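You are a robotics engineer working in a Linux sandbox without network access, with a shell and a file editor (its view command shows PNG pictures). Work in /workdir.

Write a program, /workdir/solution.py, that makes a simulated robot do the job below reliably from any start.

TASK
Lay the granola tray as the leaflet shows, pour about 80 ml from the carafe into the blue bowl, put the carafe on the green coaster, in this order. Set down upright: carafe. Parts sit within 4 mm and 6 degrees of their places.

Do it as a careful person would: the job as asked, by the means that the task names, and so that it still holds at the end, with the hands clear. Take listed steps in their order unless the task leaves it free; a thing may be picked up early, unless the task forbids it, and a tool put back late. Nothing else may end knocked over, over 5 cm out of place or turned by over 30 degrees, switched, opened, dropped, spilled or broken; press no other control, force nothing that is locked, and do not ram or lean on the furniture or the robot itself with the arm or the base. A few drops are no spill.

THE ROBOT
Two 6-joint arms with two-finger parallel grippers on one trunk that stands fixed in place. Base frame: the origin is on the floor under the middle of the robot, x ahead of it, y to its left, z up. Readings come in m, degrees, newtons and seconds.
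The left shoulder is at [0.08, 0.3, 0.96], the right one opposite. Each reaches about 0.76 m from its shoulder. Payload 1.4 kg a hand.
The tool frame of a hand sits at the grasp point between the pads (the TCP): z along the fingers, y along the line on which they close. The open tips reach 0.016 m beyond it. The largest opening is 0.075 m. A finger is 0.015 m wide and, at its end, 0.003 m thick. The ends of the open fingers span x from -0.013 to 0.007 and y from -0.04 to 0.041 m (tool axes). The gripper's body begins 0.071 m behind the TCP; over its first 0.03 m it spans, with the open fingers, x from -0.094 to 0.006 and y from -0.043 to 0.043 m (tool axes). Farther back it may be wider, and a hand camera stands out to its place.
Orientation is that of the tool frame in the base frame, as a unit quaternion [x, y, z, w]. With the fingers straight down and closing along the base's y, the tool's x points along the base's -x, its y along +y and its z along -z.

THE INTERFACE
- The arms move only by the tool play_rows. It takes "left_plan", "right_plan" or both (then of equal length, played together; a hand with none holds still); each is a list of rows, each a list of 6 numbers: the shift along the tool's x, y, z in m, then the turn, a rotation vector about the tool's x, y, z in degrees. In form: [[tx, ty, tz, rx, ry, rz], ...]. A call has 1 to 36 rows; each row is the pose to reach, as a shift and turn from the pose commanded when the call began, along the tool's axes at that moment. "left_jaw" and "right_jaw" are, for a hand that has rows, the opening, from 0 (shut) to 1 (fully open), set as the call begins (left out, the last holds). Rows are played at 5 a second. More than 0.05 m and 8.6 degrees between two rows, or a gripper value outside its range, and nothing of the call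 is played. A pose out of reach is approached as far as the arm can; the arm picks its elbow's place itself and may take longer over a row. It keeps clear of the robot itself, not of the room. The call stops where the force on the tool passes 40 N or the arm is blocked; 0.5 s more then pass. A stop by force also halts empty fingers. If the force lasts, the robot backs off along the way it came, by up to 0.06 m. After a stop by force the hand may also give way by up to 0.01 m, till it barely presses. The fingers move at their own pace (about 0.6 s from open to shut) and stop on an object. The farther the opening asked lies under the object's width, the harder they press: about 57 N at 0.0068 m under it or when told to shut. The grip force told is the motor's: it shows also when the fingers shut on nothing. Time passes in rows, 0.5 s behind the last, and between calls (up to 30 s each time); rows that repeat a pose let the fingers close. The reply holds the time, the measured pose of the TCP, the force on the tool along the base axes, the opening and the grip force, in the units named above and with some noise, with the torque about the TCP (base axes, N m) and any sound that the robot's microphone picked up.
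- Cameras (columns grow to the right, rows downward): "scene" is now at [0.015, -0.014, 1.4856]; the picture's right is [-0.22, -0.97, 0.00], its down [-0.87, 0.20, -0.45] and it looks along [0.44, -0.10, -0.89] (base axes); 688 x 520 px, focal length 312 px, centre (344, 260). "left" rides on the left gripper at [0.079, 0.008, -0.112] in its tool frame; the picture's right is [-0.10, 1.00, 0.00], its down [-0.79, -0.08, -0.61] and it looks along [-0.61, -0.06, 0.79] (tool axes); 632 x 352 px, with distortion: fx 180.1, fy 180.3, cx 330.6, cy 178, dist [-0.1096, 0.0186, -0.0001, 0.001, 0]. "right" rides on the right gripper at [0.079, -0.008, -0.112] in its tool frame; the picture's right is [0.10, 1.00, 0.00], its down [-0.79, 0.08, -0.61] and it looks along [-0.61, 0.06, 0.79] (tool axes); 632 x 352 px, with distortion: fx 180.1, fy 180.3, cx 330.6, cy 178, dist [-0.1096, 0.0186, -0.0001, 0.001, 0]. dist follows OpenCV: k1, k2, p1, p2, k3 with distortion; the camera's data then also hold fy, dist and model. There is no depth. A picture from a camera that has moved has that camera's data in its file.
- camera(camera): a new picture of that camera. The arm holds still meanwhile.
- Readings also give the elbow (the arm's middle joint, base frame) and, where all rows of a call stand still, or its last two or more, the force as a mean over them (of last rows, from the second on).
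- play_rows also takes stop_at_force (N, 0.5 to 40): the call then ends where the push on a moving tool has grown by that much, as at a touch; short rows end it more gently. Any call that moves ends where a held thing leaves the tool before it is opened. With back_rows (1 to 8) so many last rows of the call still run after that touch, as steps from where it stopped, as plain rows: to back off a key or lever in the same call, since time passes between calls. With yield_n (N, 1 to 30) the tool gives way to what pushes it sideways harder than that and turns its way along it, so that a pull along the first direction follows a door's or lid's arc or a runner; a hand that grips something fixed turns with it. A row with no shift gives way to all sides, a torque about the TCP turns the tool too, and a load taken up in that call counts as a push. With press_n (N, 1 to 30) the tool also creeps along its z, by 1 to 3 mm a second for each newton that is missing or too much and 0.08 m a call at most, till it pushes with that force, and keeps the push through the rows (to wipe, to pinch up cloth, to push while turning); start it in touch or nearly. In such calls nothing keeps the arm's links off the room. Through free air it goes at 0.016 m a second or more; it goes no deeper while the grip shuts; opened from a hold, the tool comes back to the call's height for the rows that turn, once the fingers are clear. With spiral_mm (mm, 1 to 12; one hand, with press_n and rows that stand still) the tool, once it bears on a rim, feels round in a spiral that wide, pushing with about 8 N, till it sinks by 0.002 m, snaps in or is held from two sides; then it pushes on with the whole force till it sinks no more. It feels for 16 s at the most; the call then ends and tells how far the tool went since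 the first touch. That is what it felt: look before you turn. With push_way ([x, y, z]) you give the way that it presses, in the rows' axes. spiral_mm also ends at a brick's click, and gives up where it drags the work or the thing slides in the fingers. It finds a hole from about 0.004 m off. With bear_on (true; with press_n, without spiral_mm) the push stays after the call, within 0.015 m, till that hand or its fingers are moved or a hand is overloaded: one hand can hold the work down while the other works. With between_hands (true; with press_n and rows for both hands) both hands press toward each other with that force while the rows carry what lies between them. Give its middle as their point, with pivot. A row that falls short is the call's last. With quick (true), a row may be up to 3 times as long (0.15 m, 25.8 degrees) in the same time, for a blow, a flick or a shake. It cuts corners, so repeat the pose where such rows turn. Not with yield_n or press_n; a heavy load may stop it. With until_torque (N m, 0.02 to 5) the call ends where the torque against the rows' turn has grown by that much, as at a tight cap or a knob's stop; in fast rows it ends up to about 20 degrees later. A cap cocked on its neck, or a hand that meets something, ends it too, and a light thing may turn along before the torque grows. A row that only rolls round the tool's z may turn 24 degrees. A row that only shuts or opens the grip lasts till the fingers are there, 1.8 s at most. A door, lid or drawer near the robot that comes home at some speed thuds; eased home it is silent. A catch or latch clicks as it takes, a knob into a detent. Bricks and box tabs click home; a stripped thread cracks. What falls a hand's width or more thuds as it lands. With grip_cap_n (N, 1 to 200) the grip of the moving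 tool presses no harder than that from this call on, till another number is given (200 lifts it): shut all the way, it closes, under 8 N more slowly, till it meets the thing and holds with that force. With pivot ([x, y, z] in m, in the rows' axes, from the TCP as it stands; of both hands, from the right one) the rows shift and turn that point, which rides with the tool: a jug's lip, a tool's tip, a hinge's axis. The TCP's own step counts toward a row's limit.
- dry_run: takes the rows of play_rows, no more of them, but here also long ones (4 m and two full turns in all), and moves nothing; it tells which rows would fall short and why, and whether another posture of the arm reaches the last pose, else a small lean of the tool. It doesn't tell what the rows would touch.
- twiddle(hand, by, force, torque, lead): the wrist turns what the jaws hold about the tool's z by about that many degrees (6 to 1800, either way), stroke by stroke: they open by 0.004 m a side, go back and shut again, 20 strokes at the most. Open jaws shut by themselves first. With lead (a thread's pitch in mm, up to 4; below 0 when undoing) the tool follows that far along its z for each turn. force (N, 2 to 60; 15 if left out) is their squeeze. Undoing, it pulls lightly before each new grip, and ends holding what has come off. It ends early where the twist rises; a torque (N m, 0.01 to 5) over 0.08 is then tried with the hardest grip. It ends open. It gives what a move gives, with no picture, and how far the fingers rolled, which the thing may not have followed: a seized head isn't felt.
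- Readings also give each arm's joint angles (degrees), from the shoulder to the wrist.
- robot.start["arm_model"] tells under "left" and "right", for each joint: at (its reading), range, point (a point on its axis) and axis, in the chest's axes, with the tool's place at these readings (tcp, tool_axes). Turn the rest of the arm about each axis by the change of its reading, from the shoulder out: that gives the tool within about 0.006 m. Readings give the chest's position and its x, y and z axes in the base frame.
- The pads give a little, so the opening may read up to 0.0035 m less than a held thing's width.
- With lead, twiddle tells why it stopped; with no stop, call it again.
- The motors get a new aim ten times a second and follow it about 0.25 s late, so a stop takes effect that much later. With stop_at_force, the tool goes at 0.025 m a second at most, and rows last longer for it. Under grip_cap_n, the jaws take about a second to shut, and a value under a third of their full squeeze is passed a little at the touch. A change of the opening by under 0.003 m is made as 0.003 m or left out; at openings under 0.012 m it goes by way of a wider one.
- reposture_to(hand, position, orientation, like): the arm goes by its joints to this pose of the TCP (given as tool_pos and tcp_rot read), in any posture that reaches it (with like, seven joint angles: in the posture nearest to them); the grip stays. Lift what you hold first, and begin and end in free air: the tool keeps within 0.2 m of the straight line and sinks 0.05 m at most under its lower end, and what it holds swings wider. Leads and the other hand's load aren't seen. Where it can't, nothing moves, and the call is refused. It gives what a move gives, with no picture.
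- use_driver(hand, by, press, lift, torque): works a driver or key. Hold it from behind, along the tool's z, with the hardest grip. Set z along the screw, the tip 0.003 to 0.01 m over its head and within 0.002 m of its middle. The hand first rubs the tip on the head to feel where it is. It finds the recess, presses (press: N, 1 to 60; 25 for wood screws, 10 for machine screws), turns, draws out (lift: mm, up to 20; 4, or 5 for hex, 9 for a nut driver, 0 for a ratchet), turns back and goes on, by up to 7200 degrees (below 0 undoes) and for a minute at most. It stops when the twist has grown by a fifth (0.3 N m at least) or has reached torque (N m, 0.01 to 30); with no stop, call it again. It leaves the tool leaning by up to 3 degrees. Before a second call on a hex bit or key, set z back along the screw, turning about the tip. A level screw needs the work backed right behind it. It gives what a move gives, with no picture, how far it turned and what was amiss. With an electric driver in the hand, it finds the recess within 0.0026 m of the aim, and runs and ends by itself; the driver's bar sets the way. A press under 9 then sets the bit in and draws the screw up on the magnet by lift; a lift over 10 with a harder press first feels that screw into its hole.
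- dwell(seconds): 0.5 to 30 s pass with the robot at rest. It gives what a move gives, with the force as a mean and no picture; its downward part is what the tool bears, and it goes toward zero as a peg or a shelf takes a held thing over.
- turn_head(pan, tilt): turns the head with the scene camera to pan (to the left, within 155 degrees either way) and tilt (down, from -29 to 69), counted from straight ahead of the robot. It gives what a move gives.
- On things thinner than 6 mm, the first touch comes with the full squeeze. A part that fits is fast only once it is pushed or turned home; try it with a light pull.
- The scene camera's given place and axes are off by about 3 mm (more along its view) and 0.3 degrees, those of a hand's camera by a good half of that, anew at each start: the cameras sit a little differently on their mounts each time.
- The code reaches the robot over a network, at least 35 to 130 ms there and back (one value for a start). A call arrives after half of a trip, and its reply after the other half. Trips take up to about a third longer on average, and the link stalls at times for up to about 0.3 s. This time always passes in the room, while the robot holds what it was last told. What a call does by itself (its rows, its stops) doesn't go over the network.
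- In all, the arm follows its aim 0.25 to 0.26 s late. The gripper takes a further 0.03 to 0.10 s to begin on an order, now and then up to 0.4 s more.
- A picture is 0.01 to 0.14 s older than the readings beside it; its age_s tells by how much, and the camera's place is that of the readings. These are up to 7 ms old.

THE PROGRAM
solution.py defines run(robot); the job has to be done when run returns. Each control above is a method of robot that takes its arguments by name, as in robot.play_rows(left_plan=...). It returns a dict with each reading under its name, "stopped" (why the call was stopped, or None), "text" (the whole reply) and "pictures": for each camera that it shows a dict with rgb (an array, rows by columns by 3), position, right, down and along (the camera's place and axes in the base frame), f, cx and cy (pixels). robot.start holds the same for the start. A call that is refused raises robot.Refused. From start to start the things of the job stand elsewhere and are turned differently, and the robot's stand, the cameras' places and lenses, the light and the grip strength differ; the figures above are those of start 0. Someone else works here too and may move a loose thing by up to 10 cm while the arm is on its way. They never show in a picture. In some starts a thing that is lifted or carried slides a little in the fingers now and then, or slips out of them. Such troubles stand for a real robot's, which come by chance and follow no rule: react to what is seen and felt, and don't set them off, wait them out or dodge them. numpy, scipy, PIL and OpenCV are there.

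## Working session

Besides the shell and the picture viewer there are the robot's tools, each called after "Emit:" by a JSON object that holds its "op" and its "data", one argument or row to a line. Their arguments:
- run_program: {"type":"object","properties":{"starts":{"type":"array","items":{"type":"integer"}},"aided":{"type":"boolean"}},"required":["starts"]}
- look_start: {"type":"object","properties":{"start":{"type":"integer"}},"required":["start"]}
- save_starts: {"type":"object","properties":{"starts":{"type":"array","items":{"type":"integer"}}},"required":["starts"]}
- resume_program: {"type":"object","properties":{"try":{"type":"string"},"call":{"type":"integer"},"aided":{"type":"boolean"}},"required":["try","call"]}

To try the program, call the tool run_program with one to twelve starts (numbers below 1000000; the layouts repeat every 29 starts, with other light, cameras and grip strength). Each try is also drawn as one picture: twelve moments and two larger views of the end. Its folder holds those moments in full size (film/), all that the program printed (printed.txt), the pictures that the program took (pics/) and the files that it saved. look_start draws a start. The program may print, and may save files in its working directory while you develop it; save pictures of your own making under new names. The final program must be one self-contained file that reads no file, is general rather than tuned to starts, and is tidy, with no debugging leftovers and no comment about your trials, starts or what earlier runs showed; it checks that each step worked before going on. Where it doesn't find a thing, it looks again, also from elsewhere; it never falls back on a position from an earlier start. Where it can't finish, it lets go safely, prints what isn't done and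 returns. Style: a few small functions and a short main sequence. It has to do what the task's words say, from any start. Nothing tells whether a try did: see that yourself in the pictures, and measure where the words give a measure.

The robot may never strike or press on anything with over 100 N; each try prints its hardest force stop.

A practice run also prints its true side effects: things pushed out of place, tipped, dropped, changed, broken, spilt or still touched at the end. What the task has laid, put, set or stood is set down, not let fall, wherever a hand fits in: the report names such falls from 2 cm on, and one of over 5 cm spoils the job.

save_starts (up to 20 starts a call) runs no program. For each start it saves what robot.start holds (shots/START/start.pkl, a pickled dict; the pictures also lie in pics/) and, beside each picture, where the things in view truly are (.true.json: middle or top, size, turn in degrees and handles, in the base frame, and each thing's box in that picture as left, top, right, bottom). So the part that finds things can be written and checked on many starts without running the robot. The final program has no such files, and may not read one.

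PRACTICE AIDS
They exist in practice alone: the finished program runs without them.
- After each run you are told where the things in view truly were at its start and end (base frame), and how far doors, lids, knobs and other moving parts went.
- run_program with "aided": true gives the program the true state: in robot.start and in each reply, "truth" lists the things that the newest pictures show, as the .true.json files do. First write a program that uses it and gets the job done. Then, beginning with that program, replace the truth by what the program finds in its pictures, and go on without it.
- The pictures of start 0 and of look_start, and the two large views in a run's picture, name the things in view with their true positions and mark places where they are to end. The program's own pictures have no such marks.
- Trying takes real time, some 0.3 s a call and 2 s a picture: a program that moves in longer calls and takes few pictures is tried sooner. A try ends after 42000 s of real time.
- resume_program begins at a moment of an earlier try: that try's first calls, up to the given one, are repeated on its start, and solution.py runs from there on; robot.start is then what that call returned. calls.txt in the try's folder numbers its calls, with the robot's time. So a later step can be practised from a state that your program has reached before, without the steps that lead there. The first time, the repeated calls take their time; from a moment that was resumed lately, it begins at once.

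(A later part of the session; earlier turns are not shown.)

View /workdir/dev/c.png

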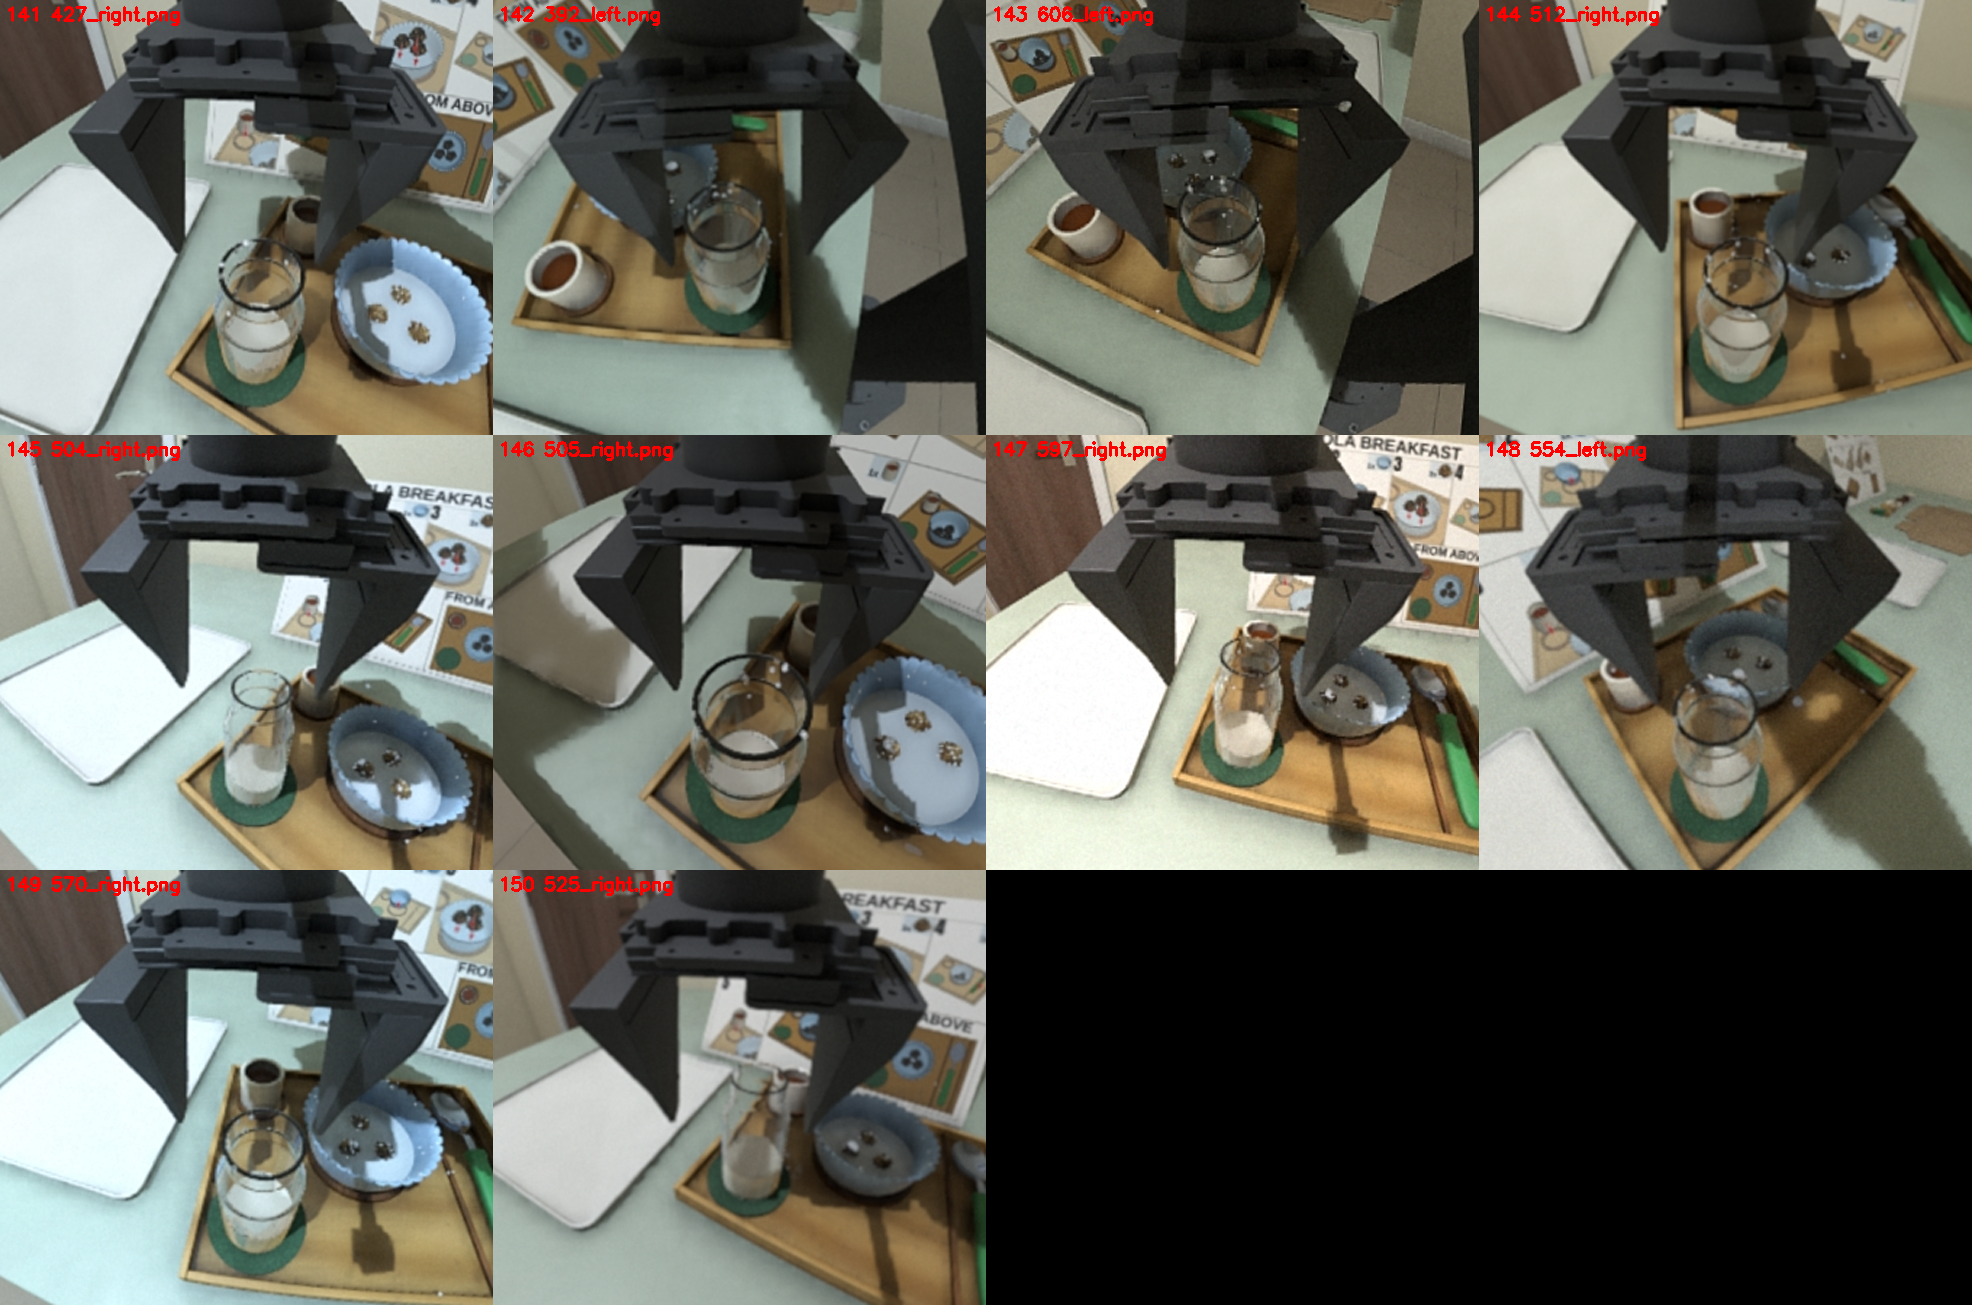

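View /workdir/dev/b.png

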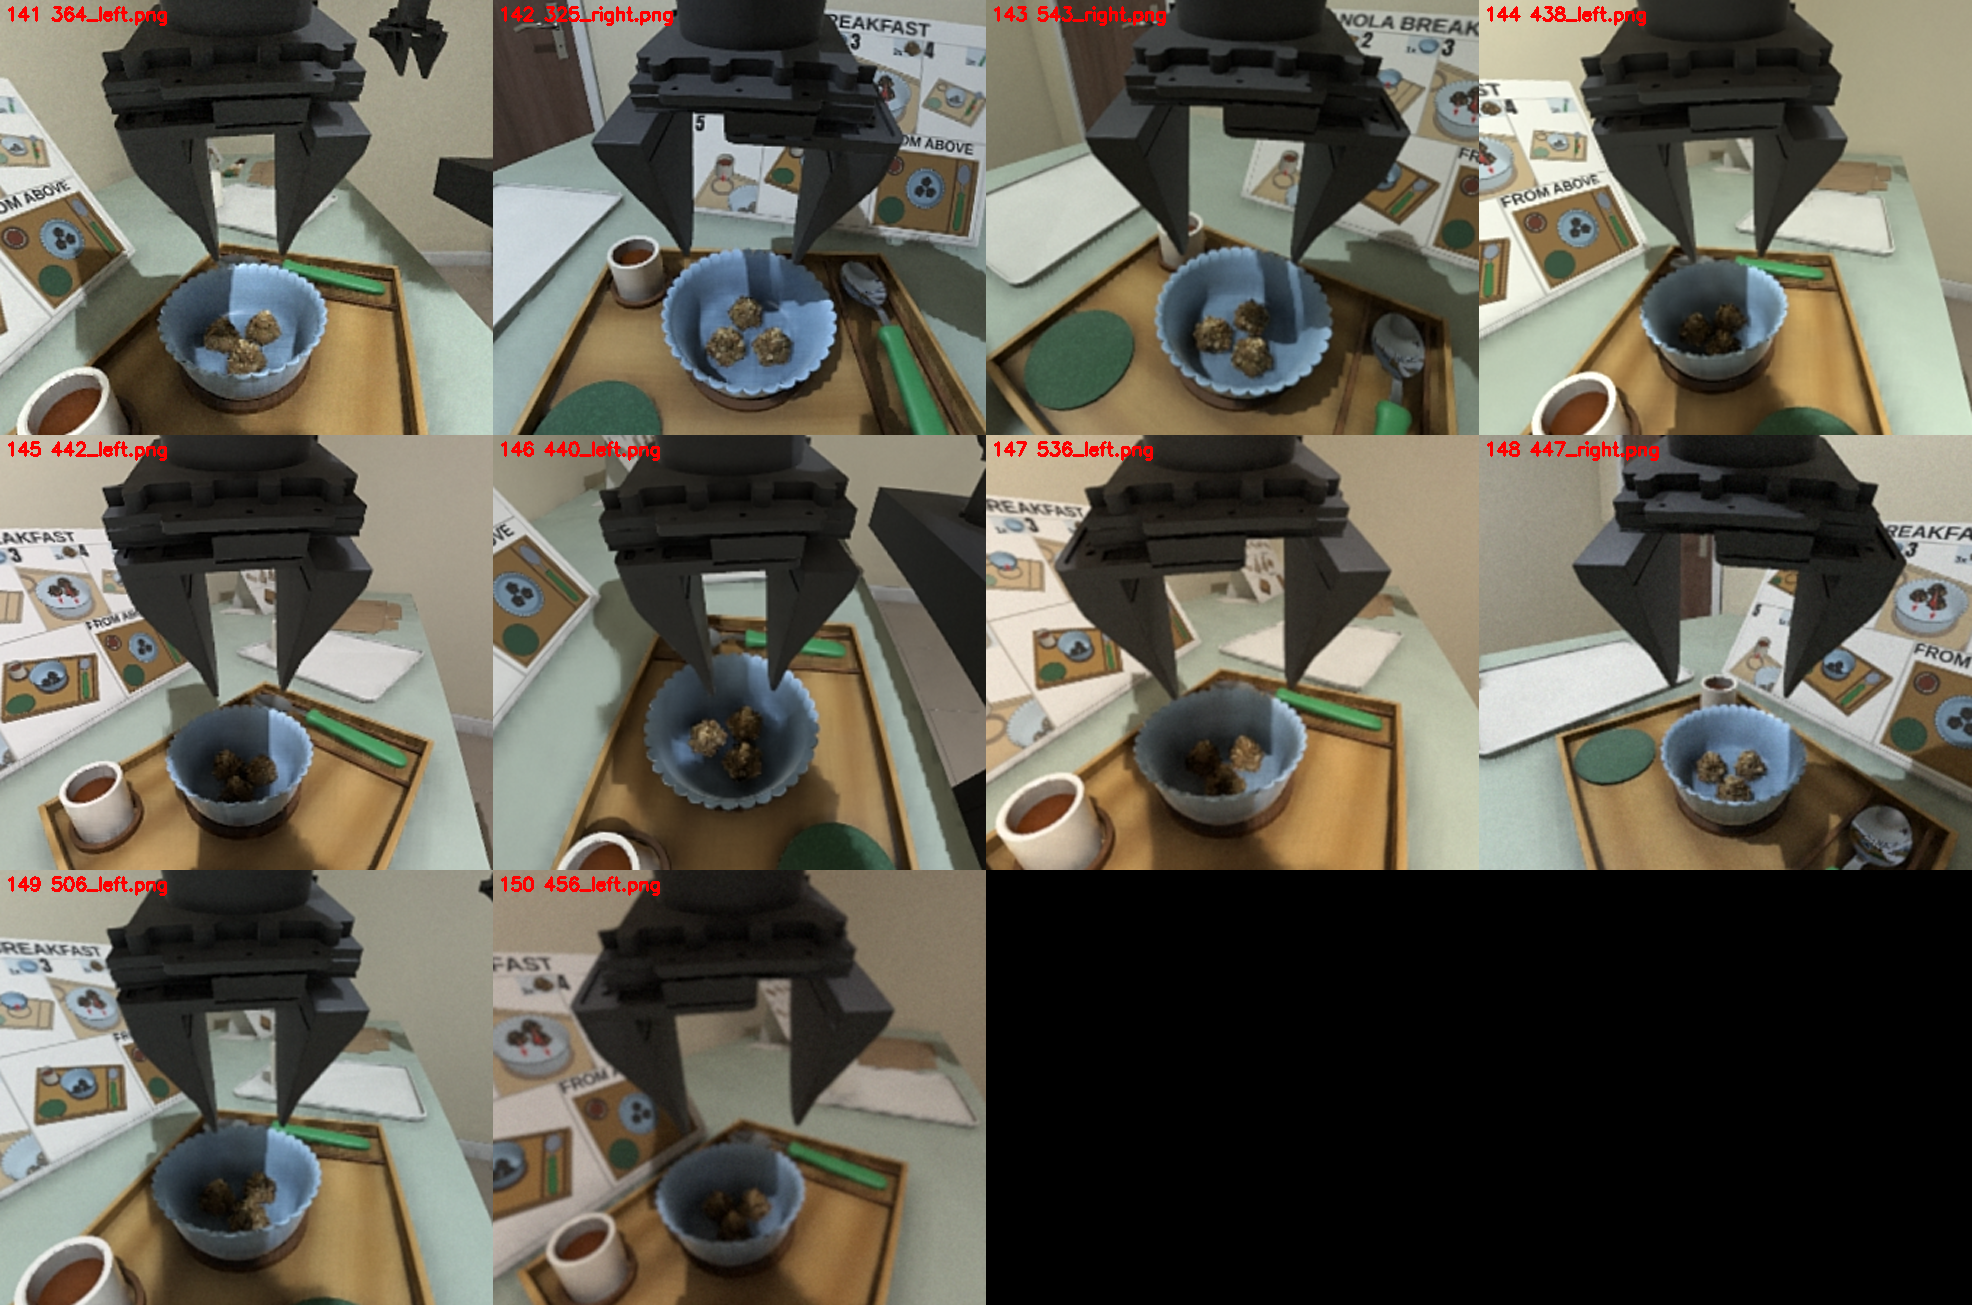

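```bash
cd /workdir && sed -n 1,480p solution.py
```

```text
"""Lays the granola tray, pours 80 ml into the bowl and sets the carafe on its coaster.

The scene camera finds the things. A Kalman filter lays their outlines on the edges in the
hand pictures, and so learns both where they are and how far the arms' readings are off.
Lengths are in metres, angles in radians, and a pose is a 4 x 4 matrix.
"""
import copy
import itertools
from contextlib import suppress
from dataclasses import dataclass

import cv2
import numpy as np
from numpy import degrees as deg, radians as rad
from numpy.linalg import inv, norm
from scipy.linalg import block_diag
from scipy.ndimage import gaussian_filter1d, maximum_filter1d, uniform_filter1d
from scipy.spatial import ConvexHull
from scipy.spatial.transform import Rotation

MM = 0.001
X, Y, Z = range(3)


class Trouble(Exception):
    """A step did not work."""


# ---------------------------------------------------------------- poses and shapes

def spin(axis, angle):
    cos, sin = np.cos(angle), np.sin(angle)
    i, j = (axis + 1) % 3, (axis + 2) % 3
    T = np.tile(np.eye(4), np.shape(angle) + (1, 1))
    T[..., i, i], T[..., i, j], T[..., j, i], T[..., j, j] = cos, -sin, sin, cos
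    return T


def shift(x=0.0, y=0.0, z=0.0):
    offset = np.stack(np.broadcast_arrays(x, y, z), -1)
    T = np.tile(np.eye(4), offset.shape[:-1] + (1, 1))
    T[..., :3, 3] = offset
    return T


def pose(rotation, position):
    T = np.eye(4)
    T[:3, :3], T[:3, 3] = rotation.as_matrix(), position
    return T


def as_pose(twist):
    return pose(Rotation.from_rotvec(twist[3:]), twist[:3])


def as_twist(T):
    return np.r_[T[:3, 3], Rotation.from_matrix(T[:3, :3]).as_rotvec()]


def carry(T, points):
    return points @ np.swapaxes(T[..., :3, :3], -1, -2) + T[..., None, :3, 3]


def heading(T):
    return np.arctan2(T[1, 0], T[0, 0])


def slant(T):
    return np.arccos(np.clip(T[2, 2], -1, 1))


def levelled(T, height):
    return shift(T[0, 3], T[1, 3], height) @ spin(Z, heading(T))


def lathe(*profile, at=(0, 0), count=36):
    """Rings of points, from (radius, height) pairs in mm."""
    turn = np.linspace(0, 2 * np.pi, count, endpoint=False)
    return MM * np.vstack([np.c_[at[0] + r * np.cos(turn), at[1] + r * np.sin(turn), np.full(count, z)]
                           for r, z in profile])


def frame(half_x, half_y, z, at=(0, 0), count=12):
    """Points round a level rectangle, from sizes in mm."""
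    corners = np.array([(-1, -1, 1), (1, -1, 1), (1, 1, 1), (-1, 1, 1)]) * (half_x, half_y, z) + (*at, 0)
    return MM * np.linspace(corners, np.roll(corners, -1, 0), count, endpoint=False).reshape(-1, 3)


def block(*sections):
    """Corners of a convex piece, from sections (x from, x to, y from, y to, z) in mm."""
    return MM * np.array([(x, y, s[4]) for s in sections for x in s[:2] for y in s[2:4]])


# ---------------------------------------------------------------- the arms' build

UPPER_ARM, FOREARM, CRANK, WRIST, HAND, HAND_OFFSET = 0.264, 0.2522, rad(13.76), 0.0739, 0.1665, 0.0437
LOW, HIGH = rad([-100, -30, 35, -84, -84, -114]), rad([100, 112, 160, 84, 84, 114])
FRICTION_LAG = rad([0.56, 1.5, 0.9, 0.92, 0.82, 0.83])      # how far each joint trails its command
BACKLASH = rad([0.16, 0.09, 0.03, 0.04, 0.1, 0.08])         # the part of this that the readings do not show
JOINT_SCATTER = rad([0.08, 0.25, 0.2, 0.2, 0.17, 0.2])      # how exactly a small step can be made
STIFFNESS = np.array([80, 80, 80, 10, 10, 10])              # N m per radian
BODY_MIDDLE, BODY_REACH = (0, 0, 0.93), (0.16, 0.42, 0.08)
WIDEST = 0.075
FINGER = [block((-7, 7, 0, 3, 16), (-13, 7, 0, 5.5, 9), (-48, 7, 0, 17, -25)),
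          block((-48, 7, 0, 17, -25), (-90, 7, 0, 26, -43), (-90, 7, 0, 26, -62))]
PALM = [block((-94, 7, -50, 50, -62), (-94, 7, -45, 45, -105)),
        block((-78, -10, -34, 34, -105), (-95, 10, -50, 50, -230)),
        block((-15, 102, -20, 20, -106), (-15, 102, -20, 20, -136))]


def forward(base, joints):
    swing, shoulder, elbow, pitch, yaw, roll = np.moveaxis(joints, -1, 0)
    return (shift(*base) @ spin(Z, swing) @ shift(0.02) @ spin(Y, shoulder) @ shift(z=UPPER_ARM)
            @ spin(Y, elbow - CRANK) @ shift(z=FOREARM) @ spin(Y, pitch + CRANK) @ shift(z=WRIST)
            @ spin(X, yaw) @ spin(Z, roll) @ shift(HAND_OFFSET, 0, HAND))


def inverse(base, T):
    x, y, z = np.moveaxis((T @ [-HAND_OFFSET, 0, -HAND, 1])[..., :3] - base, -1, 0)
    swing = np.arctan2(y, x)
    R = spin(Z, -swing) @ T
    tip = np.arctan2(R[..., 0, 2], R[..., 2, 2]) % (2 * np.pi)
    out, up = np.hypot(x, y) - 0.02 - WRIST * np.sin(tip), z - WRIST * np.cos(tip)
    bend = np.arccos(np.clip((out**2 + up**2 - UPPER_ARM**2 - FOREARM**2) / (2 * UPPER_ARM * FOREARM), -1, 1))
    shoulder = np.arctan2(out, up) - np.arctan2(FOREARM * np.sin(bend), UPPER_ARM + FOREARM * np.cos(bend))
    return np.stack([swing, shoulder, bend + CRANK, tip - shoulder - bend - CRANK,
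                     -np.arcsin(np.clip(R[..., 1, 2], -1, 1)), np.arctan2(R[..., 1, 0], R[..., 1, 1])], -1)


def slack(base, joints):
    """How far an arm is from its joints' ends and, with 4 mm for a degree, from the robot's own body."""
    outside = np.abs(carry(forward(base, joints), np.vstack(PALM)) - BODY_MIDDLE) - BODY_REACH
    return np.minimum(np.minimum(joints - LOW, HIGH - joints).min(-1), rad(outside.max(-1).min(-1) / (4 * MM)))


def gripper(opening):
    """The hand as convex pieces in the tool frame."""
    return [(piece + (0, opening / 2, 0)) * (1, side, 1) for piece in FINGER for side in (1, -1)] + PALM


def clearance(tools, pieces, points):
    """For each tool pose, how near the pieces that ride with it come to any of the points."""
    gaps = np.full(len(tools), 1.0)
    planes = [np.unique(ConvexHull(piece).equations.round(5), axis=0).astype(np.float32) for piece in pieces]
    for i, local in enumerate(carry(inv(tools), points).astype(np.float32)):
        local = local[norm(local - (0, 0, -0.06), axis=1) < 0.22]
        if len(local):
            gaps[i] = min((local @ plane[:, :3].T + plane[:, 3]).max(1).min() for plane in planes)
    return gaps


def grips(spots, leans, tilts=(0,), turns=(0,), bite=8):
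    """Tool poses that close on a spot (mm) of a thing, this far (mm) beyond the grasp point."""
    return np.array([shift(*np.multiply(spot, MM)) @ spin(Z, rad(turn)) @ spin(X, rad(tilt))
                     @ spin(Y, rad(180 - lean)) @ shift(2 * MM, 0, -bite * MM)
                     for spot, lean, tilt, turn in itertools.product(spots, leans, tilts, turns)])


# ---------------------------------------------------------------- the things

TABLE, START_HEIGHT, FLOOR = 0.74, 0.7435, 8 * MM     # FLOOR: the tray's, above the table
ANY_EDGE, DARK_LINE, WOOD_BEGINS = "any edge", "dark line", "wood begins"

# A tone is log brightness, log red/green and log green/blue. These are middle and spread, against the table's;
# the oats are measured against what lies round them.
SHADE, REDNESS = np.float32((-0.7, 0.06, 0.12)), np.float32((0.08, 1, 0))     # shade does not change the redness
COLOURS = {"white": ((0.1, 0.05, -0.03), (0.6, 0.045, 0.07)),
           "wood": ((-0.4, 0.29, 0.39), (0.8, 0.13, 0.16)),
           "cork": ((-0.7, -0.3, 0.17), (0.7, 0.14, 0.12)),
           "blue": ((0, -0.17, -0.24), (1.2, 0.16, 0.15)),
           "oats": ((-1.1, 0.2, 0.38), (0.8, 0.14, 0.22)),
           "green": ((-0.6, -0.54, 0.37), (0.9, 0.24, 0.2)),
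           "steel": ((-0.9, 0.03, -0.03), (0.6, 0.1, 0.13)),
           "syrup": ((-1.2, 0.53, 0.4), (0.6, 0.2, 0.3))}


def on_tray(x, y, z=0, turn=0):
    return shift(x * MM, y * MM, FLOOR + z * MM) @ spin(Z, rad(turn))


# The places that the leaflet shows, in the tray's frame.
BOWL_PLACE, POT_PLACE, SPOON_PLACE = on_tray(-6, 12), on_tray(-108, 68), on_tray(108, 0, turn=90)
CLUSTER_PLACES = [on_tray(-6, 31.6, 4), on_tray(-23, 2.2, 4), on_tray(11, 2.2, 4)]
COASTER = on_tray(-100, -65, 4)


def spread(across, up, tilt, turn):
    """Standard deviations of a pose, from mm and degrees."""
    return np.r_[across * MM, across * MM, up * MM, rad([tilt, tilt, turn])]


def turns(*degrees):
    return spin(Z, rad(np.arange(*degrees)))


@dataclass
class Outline:
    """A convex piece of a thing, and how the tone changes from outside it to inside."""
    points: np.ndarray
    step: object
    rough: float = 0.2 * MM
    side: int = 0           # 1 or -1: only the half toward or away from the camera shows
    top: float = np.inf     # nothing shows above this height


@dataclass(eq=False)
class Kind:
    name: str
    solid: np.ndarray       # points on its surface; the origin is the middle of its foot
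    outlines: list
    marks: list             # (points, colour, weight) that tell it in a picture; a round one first
    least: float            # the score that its marks have to reach
    headings: np.ndarray = None     # the turns to try in a search, unless it is round
    grips: np.ndarray = None        # the best first
    width: float = 0.0      # between the pads
    opening: float = 0.0    # of the fingers to take it
    parting: float = 0.016  # how far they part to leave it
    squeeze: float = 0.0    # N
    weight: float = 0.0     # N
    play: tuple = (1.5, 3, 4, 3)    # how it may shift in the fingers, as for spread()
    rests: tuple = ()       # where it can wait on the tray for another grip or the other hand


def dots(*profile, at=(0, 0)):
    return lathe(*profile, at=at, count=10)


def oval_bar(*sections):
    """Points round oval sections (x, half width, half thickness, height) in mm."""
    turn = np.linspace(0, 2 * np.pi, 12, endpoint=False)
    return MM * np.vstack([np.c_[np.full(12, x), w * np.cos(turn), z + t * np.sin(turn)] for x, w, t, z in sections])


def leaflet_kind():
    sheet = lambda points: carry(spin(Y, rad(-70)) @ shift(141 * MM), points)
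    page = np.vstack([frame(141 * share, 210 * share, 0) for share in (1, 0.8, 0.6, 0.4)])
    margin, beside = (sheet(frame(141 + out, 210 + out, 0)) for out in (-5, 10))
    low = margin[:, Z] < 0.1    # higher up, the wall behind it is white too
    marks = [(margin[low], "white", 0.8), (beside[low], "white", -0.8), (sheet(frame(100, 150, 0)), DARK_LINE, 1)]
    return Kind("leaflet", sheet(page), [], marks, 0.7, turns(-16, 17, 2))


def tray_kind():
    box, coaster = np.r_[frame(150, 115, 0), frame(150, 115, 20)], (-100, -65)
    solid = np.r_[frame(147, 112, 20, count=30), frame(26, 109, 14, (108, 0), count=24)]
    outlines = [Outline(box, WOOD_BEGINS), Outline(lathe((40, 8.5), (40, 12), at=coaster), (0, -0.6, -0.2))]
    marks = [(dots((33, 12), at=coaster), "cork", 0.3), (frame(142, 107, 15, count=8), "wood", 0.7),
             (frame(160, 125, 10, count=8), "wood", -0.7)]
    return Kind("tray", solid, outlines, marks, 0.62, turns(0, 360, 3))


def bowl_kind():
    body = lathe((41, 0.7), (46.7, 8), (49, 18), (52, 30), (54, 40), (59.8, 47.3))
    marks = [(dots((53, 47), (45, 47)), "blue", 1), (lathe((66, 45), count=20), "blue", -0.7)]
    rim = grips([(0, 52, 30)], (20, 10, 30, 40, 50), [-16], bite=0)
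    both = np.stack([rim, np.diag([1, -1, 1, 1]) @ rim @ np.diag([1, -1, 1, 1])], 1).reshape(-1, 4, 4)
    inside = lathe((38, 5), (43, 11), (46, 20), (49, 30), (52, 40), (55, 47))
    return Kind("bowl", np.r_[body, inside], [Outline(body, (0, -0.11, -0.11), 0.6 * MM)], marks, 0.45,
                grips=both, width=4 * MM, opening=40 * MM, parting=34 * MM, squeeze=40, weight=0.9)


def cluster_kind():
    body = lathe((12.7, 1), (14.9, 6), (11.7, 13), (5.7, 21.8), count=16)
    marks = [(dots((9, 12), (4, 12)), "oats", 1), (dots((22, 12), (27, 12)), "oats", -1.5)]
    return Kind("cluster", body, [Outline(body, (0, 0.2, 0.35), 1.2 * MM)], marks, 0.74,
                grips=grips([(0, 0, 13)], (15, 22, 8, 28, 34, 40), bite=6.5), width=28 * MM, opening=39 * MM,
                parting=7 * MM, squeeze=4, play=(1.5, 2, 2, 0), rests=[COASTER])


def spoon_kind():
    handle = oval_bar((-98.5, 4, 2, 5.4), (-92.5, 10.8, 5.6, 5.4), (-50, 10.9, 7.3, 9), (10.7, 8.6, 6.3, 15.6))
    head = lathe((20.7, 10), (12.4, 2.4)) * (1.46, 1, 1) + (68.3 * MM, 0, 0)
    marks = [(dots((5, 9), at=(-44, 0)), "green", 0.1), (frame(48, 5, 9, (-44, 0), 5), "green", 0.65),
             (frame(63, 19, 9, (-44, 0), 5), "green", -0.5), (dots((12, 8), at=(70, 0)), "steel", 0.25)]
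    outlines = [Outline(handle, (0, -0.35, 0.05), 0.7 * MM), Outline(head, ANY_EDGE, 0.7 * MM)]
    leans, middle, tail = (20, 10, 30, 0, 40, -10), (-22, 0, 11.5), (-55, 0, 11)
    upright = grips([middle, tail], leans, (0,), (0, 180), bite=9)
    tilted = grips([middle], leans, (8, -8), (0, 180), bite=9)      # the tail lies too low: it would roll
    return Kind("spoon", np.r_[handle, head], outlines, marks, 0.55, turns(0, 360, 3), grips=np.r_[upright, tilted],
                width=21 * MM, opening=33 * MM, parting=11 * MM, squeeze=25, weight=0.3,
                rests=[on_tray(x, y, z, turn + back) for back in (0, 180)
                       for x, y, z, turn in ((-32, -82, 2, 0), (-106, 0, 4, 90), (-100, -4, 4, 105))])


def pot_kind():
    body, mouth = lathe((22.3, 1.8), (22.4, 15), (22.5, 30), (22.5, 42.5)), lathe((18.3, 44))
    outlines = [Outline(body, ANY_EDGE), Outline(mouth, (0, 0.5, 0.3), side=1), Outline(mouth, (-0.4, 0, 0), side=-1)]
    marks = [(dots((8, 38), (3, 38)), "syrup", 0.6), (dots((22, 44)), "white", 0.4)]
    return Kind("pot", body, outlines, marks, 0.62, grips=grips([(0, 0, 27)], (25, 35, 15, 45, 52), bite=2),
                width=45 * MM, opening=62 * MM, squeeze=20, weight=0.7, rests=[COASTER])


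def carafe_kind():
    body = lathe((26, 0), (26, 25), (25.5, 50), (24.5, 75), (20, 95), (20, 112))
    lip, milk = lathe((18.7, 111.3)), lathe((25, 4), (25, 20))
    glass = lathe((25.6, 0.2), (26.3, 1.5), (26.3, 8), (26.3, 76))
    outlines = [Outline(lip, DARK_LINE), Outline(glass, ANY_EDGE, 0.6 * MM, top=74 * MM),
                Outline(milk, ANY_EDGE, top=4.7 * MM)]
    marks = [(lathe((19, 111), count=24), DARK_LINE, 0.9), (dots((11, 111), (28, 111)), DARK_LINE, -0.6),
             (dots((12, 12), (12, 35)), "white", 0.4), (dots((12, 12), (12, 35)), DARK_LINE, -1)]
    return Kind("carafe", body, outlines, marks, 0.7, grips=grips([(0, 0, 62)], (60, 55, 65, 50), bite=2),
                width=50 * MM, opening=WIDEST, parting=26 * MM, squeeze=45, weight=2.6, play=(1.1, 0.4, 0.5, 0),
                rests=[on_tray(40, -78)])


LEAFLET, TRAY, BOWL, CLUSTER = leaflet_kind(), tray_kind(), bowl_kind(), cluster_kind()
SPOON, POT, CARAFE = spoon_kind(), pot_kind(), carafe_kind()


# ---------------------------------------------------------------- seeing

class Belief:
    """One Gaussian over all errors: of the arms, of the cameras and of the things' poses."""

    def __init__(self):
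        self.mean, self.cov = np.zeros(0), np.zeros((0, 0))

    def add(self, sigma):
        part = np.arange(len(sigma)) + len(self.mean)
        self.mean, self.cov = np.pad(self.mean, (0, len(sigma))), np.pad(self.cov, (0, len(sigma)))
        self.forget(part, sigma)
        return part

    def forget(self, part, sigma, keep=0.0):
        self.mean[part] *= keep
        self.cov[part] *= keep
        self.cov[:, part] *= keep
        self.cov[part, part] += np.square(sigma) * (1 - keep**2)


class Thing:
    def __init__(self, belief, kind):
        self.belief, self.kind, self.error = belief, kind, belief.add(np.zeros(6))
        self.anchor = self.holder = self.origin = None
        self.blanks = []        # where a hand went for it in vain
        self.fumbled = False    # whether it stayed behind when the hand last rose

    def put(self, at, sigma, holder=None):
        self.anchor, self.holder = at if holder is None else inv(holder.pose()) @ at, holder
        self.belief.forget(self.error, np.zeros(6))
        self.loosen(sigma)

    def loosen(self, sigma):
        self.belief.cov[self.error, self.error] += np.square(sigma) * (1, 1, 1, 1, 1, self.kind.headings is not None)

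    def pose(self, state=None):
        state = self.belief.mean if state is None else state
        own = self.anchor @ as_pose(state[self.error])
        return own if self.holder is None else self.holder.pose(state) @ own

    def within(self, other):
        return inv(other.pose()) @ self.pose()

    def distance(self, point):
        return norm(self.pose()[:2, 3] - point[:2])

    def points(self):
        return carry(self.pose(), self.kind.solid)

    def pieces(self):
        return [carry(self.pose(), outline.points) for outline in self.kind.outlines]


def tone_of(rgb):
    logs = np.log(cv2.GaussianBlur(rgb, (0, 0), 0.7) + 6)
    return np.dstack([logs.mean(2), -np.diff(logs, axis=2)])


def camera_pose(picture):
    axes = np.column_stack([picture[name] for name in ("right", "down", "along")])
    return pose(Rotation.from_matrix(axes), picture["position"])


class View:
    """A picture, with a function that gives the camera's pose from the errors that it depends on."""

    def __init__(self, picture, belief, pose_of, errors, hidden_by=()):
        self.belief, self.pose_of, self.errors = belief, pose_of, errors
        self.focal = np.array([picture["f"], picture.get("fy", picture["f"])])
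        self.centre, self.lens = np.array([picture["cx"], picture["cy"]]), picture.get("dist", np.zeros(5))
        self.rgb = picture["rgb"].astype(np.float32)
        self.tone, self.blur = tone_of(self.rgb), 0.5
        self.free = np.pad(np.ones(np.subtract(self.rgb.shape[:2], 4), np.float32), 2) * ~self.covered(hidden_by)

    def pose(self):
        return self.pose_of(self.belief.mean)

    def pixels(self, points, camera=None):
        local = carry(inv(self.pose() if camera is None else camera), points)
        x, y = np.moveaxis(local[..., :2] / np.maximum(local[..., 2:], MM), -1, 0)
        k1, k2, p1, p2, k3 = self.lens
        r = x * x + y * y
        gain = 1 + r * (k1 + r * (k2 + r * k3))
        bent = np.stack([x * gain + 2 * p1 * x * y + p2 * (r + 2 * x * x),
                         y * gain + 2 * p2 * x * y + p1 * (r + 2 * y * y)], -1)
        return np.clip(bent * self.focal + self.centre, -3000, 3000)

    @staticmethod
    def sample(image, pixels):
        return cv2.remap(image, pixels.astype(np.float32), None, cv2.INTER_LINEAR)

    def silhouette(self, points, camera):
        """Points 3 pixels apart on the outline of a convex piece, and its normals in the picture."""
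        local = carry(inv(camera), points)
        ahead = local[:, 2] > 0.25 * norm(local[:, :2], axis=1)
        if ahead.sum() < 3:
            return np.zeros((0, 3)), np.zeros((0, 2))
        flat = (1000 * local[ahead, :2] / local[ahead, 2:]).astype(np.float32)
        corners = points[ahead][cv2.convexHull(flat, returnPoints=False)[:, 0]]
        loop = np.linspace(corners, np.roll(corners, -1, 0), 8, endpoint=False, axis=1).reshape(-1, 3)
        loop = np.r_[loop, loop[:1]]
        way = np.r_[0, np.cumsum(np.clip(norm(np.diff(self.pixels(loop, camera), axis=0), axis=1), 1e-6, 100))]
        stations = np.arange(0, way[-1], min(3, way[-1] / 24))
        before, rim, after = (np.column_stack([np.interp(stations + d, way, c, period=way[-1]) for c in loop.T])
                              for d in (-1.5, 0, 1.5))
        du, dv = (self.pixels(after, camera) - self.pixels(before, camera)).T
        return rim, np.c_[dv, -du] / (np.hypot(du, dv)[:, None] + 1e-9)

    def covered(self, pieces):
        mask = np.zeros(self.rgb.shape[:2], np.uint8)
        for piece in pieces:
            rim = self.silhouette(piece, self.pose())[0]
            if len(rim):
                cv2.fillPoly(mask, [self.pixels(rim).round().astype(np.int32)], 1)
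        return mask > 0

    def without(self, hidden):
        view = copy.copy(self)
        view.free = self.free * ~hidden
        return view

    def speckled(self):
        """The picture with only its speckled patches, brown on white. Nothing else tells oats from wood."""
        corners = np.float32(cv2.cornerHarris(self.tone[..., 0], 4, 3, 0.04) > 1.2e-6)
        disc = cv2.getStructuringElement(cv2.MORPH_ELLIPSE, (9, 9))
        patches = cv2.morphologyEx(cv2.GaussianBlur(corners, (0, 0), 1.5), cv2.MORPH_OPEN, disc)
        view = copy.copy(self)
        view.rgb = 200 - np.clip(2.5 * patches - 1.25, 0, 1)[..., None] * np.float32((115, 133, 157))
        view.tone, view.blur = tone_of(view.rgb), 2
        return view

    def contrast(self, tone, step, pixels, normals, reach):
        """How well the tones along each normal show a step, at each offset."""
        inside, middle, outside = tone[:, 4:-12], tone[:, 8:-8], tone[:, 12:-4]
        if step == DARK_LINE:
            return (np.minimum(inside, outside) - middle)[..., 0] / 0.15
        if step == ANY_EDGE:
            return norm((inside - outside) * (1, 2, 2), axis=2) / 0.2
        if step == WOOD_BEGINS:
            beyond = pixels[:, None] + np.arange(0, reach + 12, 2)[:, None] * normals[:, None]
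            ground = uniform_filter1d(self.sample(self.tone, beyond) @ REDNESS, 3).min(1, keepdims=True)
            return (np.minimum(inside @ REDNESS, ground + 0.22) - outside @ REDNESS) / 0.17
        return (inside - outside) @ step / np.dot(step, step)

    def edges(self, pixels, normals, step, reach):
        """How far along each normal the best edge lies, and how well it shows (0 to 1)."""
        offsets = np.arange(-reach - 4, reach + 4.1, 0.5)
        line = pixels[:, None] + offsets[:, None] * normals[:, None]
        across = (normals[:, ::-1] * (-1, 1))[:, None]
        tone, rgb = (sum(self.sample(image, line + k * across) for k in (-1, 0, 1)) / 3
                     for image in (self.tone, self.rgb))
        tone = uniform_filter1d(tone, 3, axis=1)
        match = self.contrast(tone, step, pixels, normals, reach)
        match *= uniform_filter1d(self.sample(self.free, line), 15, axis=1)[:, 8:-8] > 0.99
        best = np.argmax(np.tanh(match) * (1 - 0.4 * (offsets[8:-8] / (reach + 2))**2), 1)
        each = np.arange(len(best))
        if step == DARK_LINE:
            sharp = gaussian_filter1d(tone[..., 0], 1.5, axis=1, order=2)
        else:
            inner, outer = rgb[each, best + 4] + 1, rgb[each, best + 12] + 1
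            shade = 1 if step == ANY_EDGE else ((outer * inner).sum(1) / (inner * inner).sum(1))[:, None]
            sharp = np.einsum("ntc,nc->nt", gaussian_filter1d(rgb, 1, axis=1, order=1), outer - shade * inner)
        near = best[:, None] + 8 + np.arange(-3, 4)
        sharp = np.take_along_axis(sharp, near, 1)
        peak = np.maximum(sharp - 0.6 * sharp.max(1, keepdims=True), 0) + 1e-9
        return (peak * offsets[near]).sum(1) / peak.sum(1), np.clip(2.5 * match[each, best] - 0.75, 0, 1)

    def matches(self, outlines, camera, reach):
        """Rows of: outline point, normal, edge pixel, strength, scatter in pixels, outline number."""
        rows = [np.zeros((0, 10))]
```

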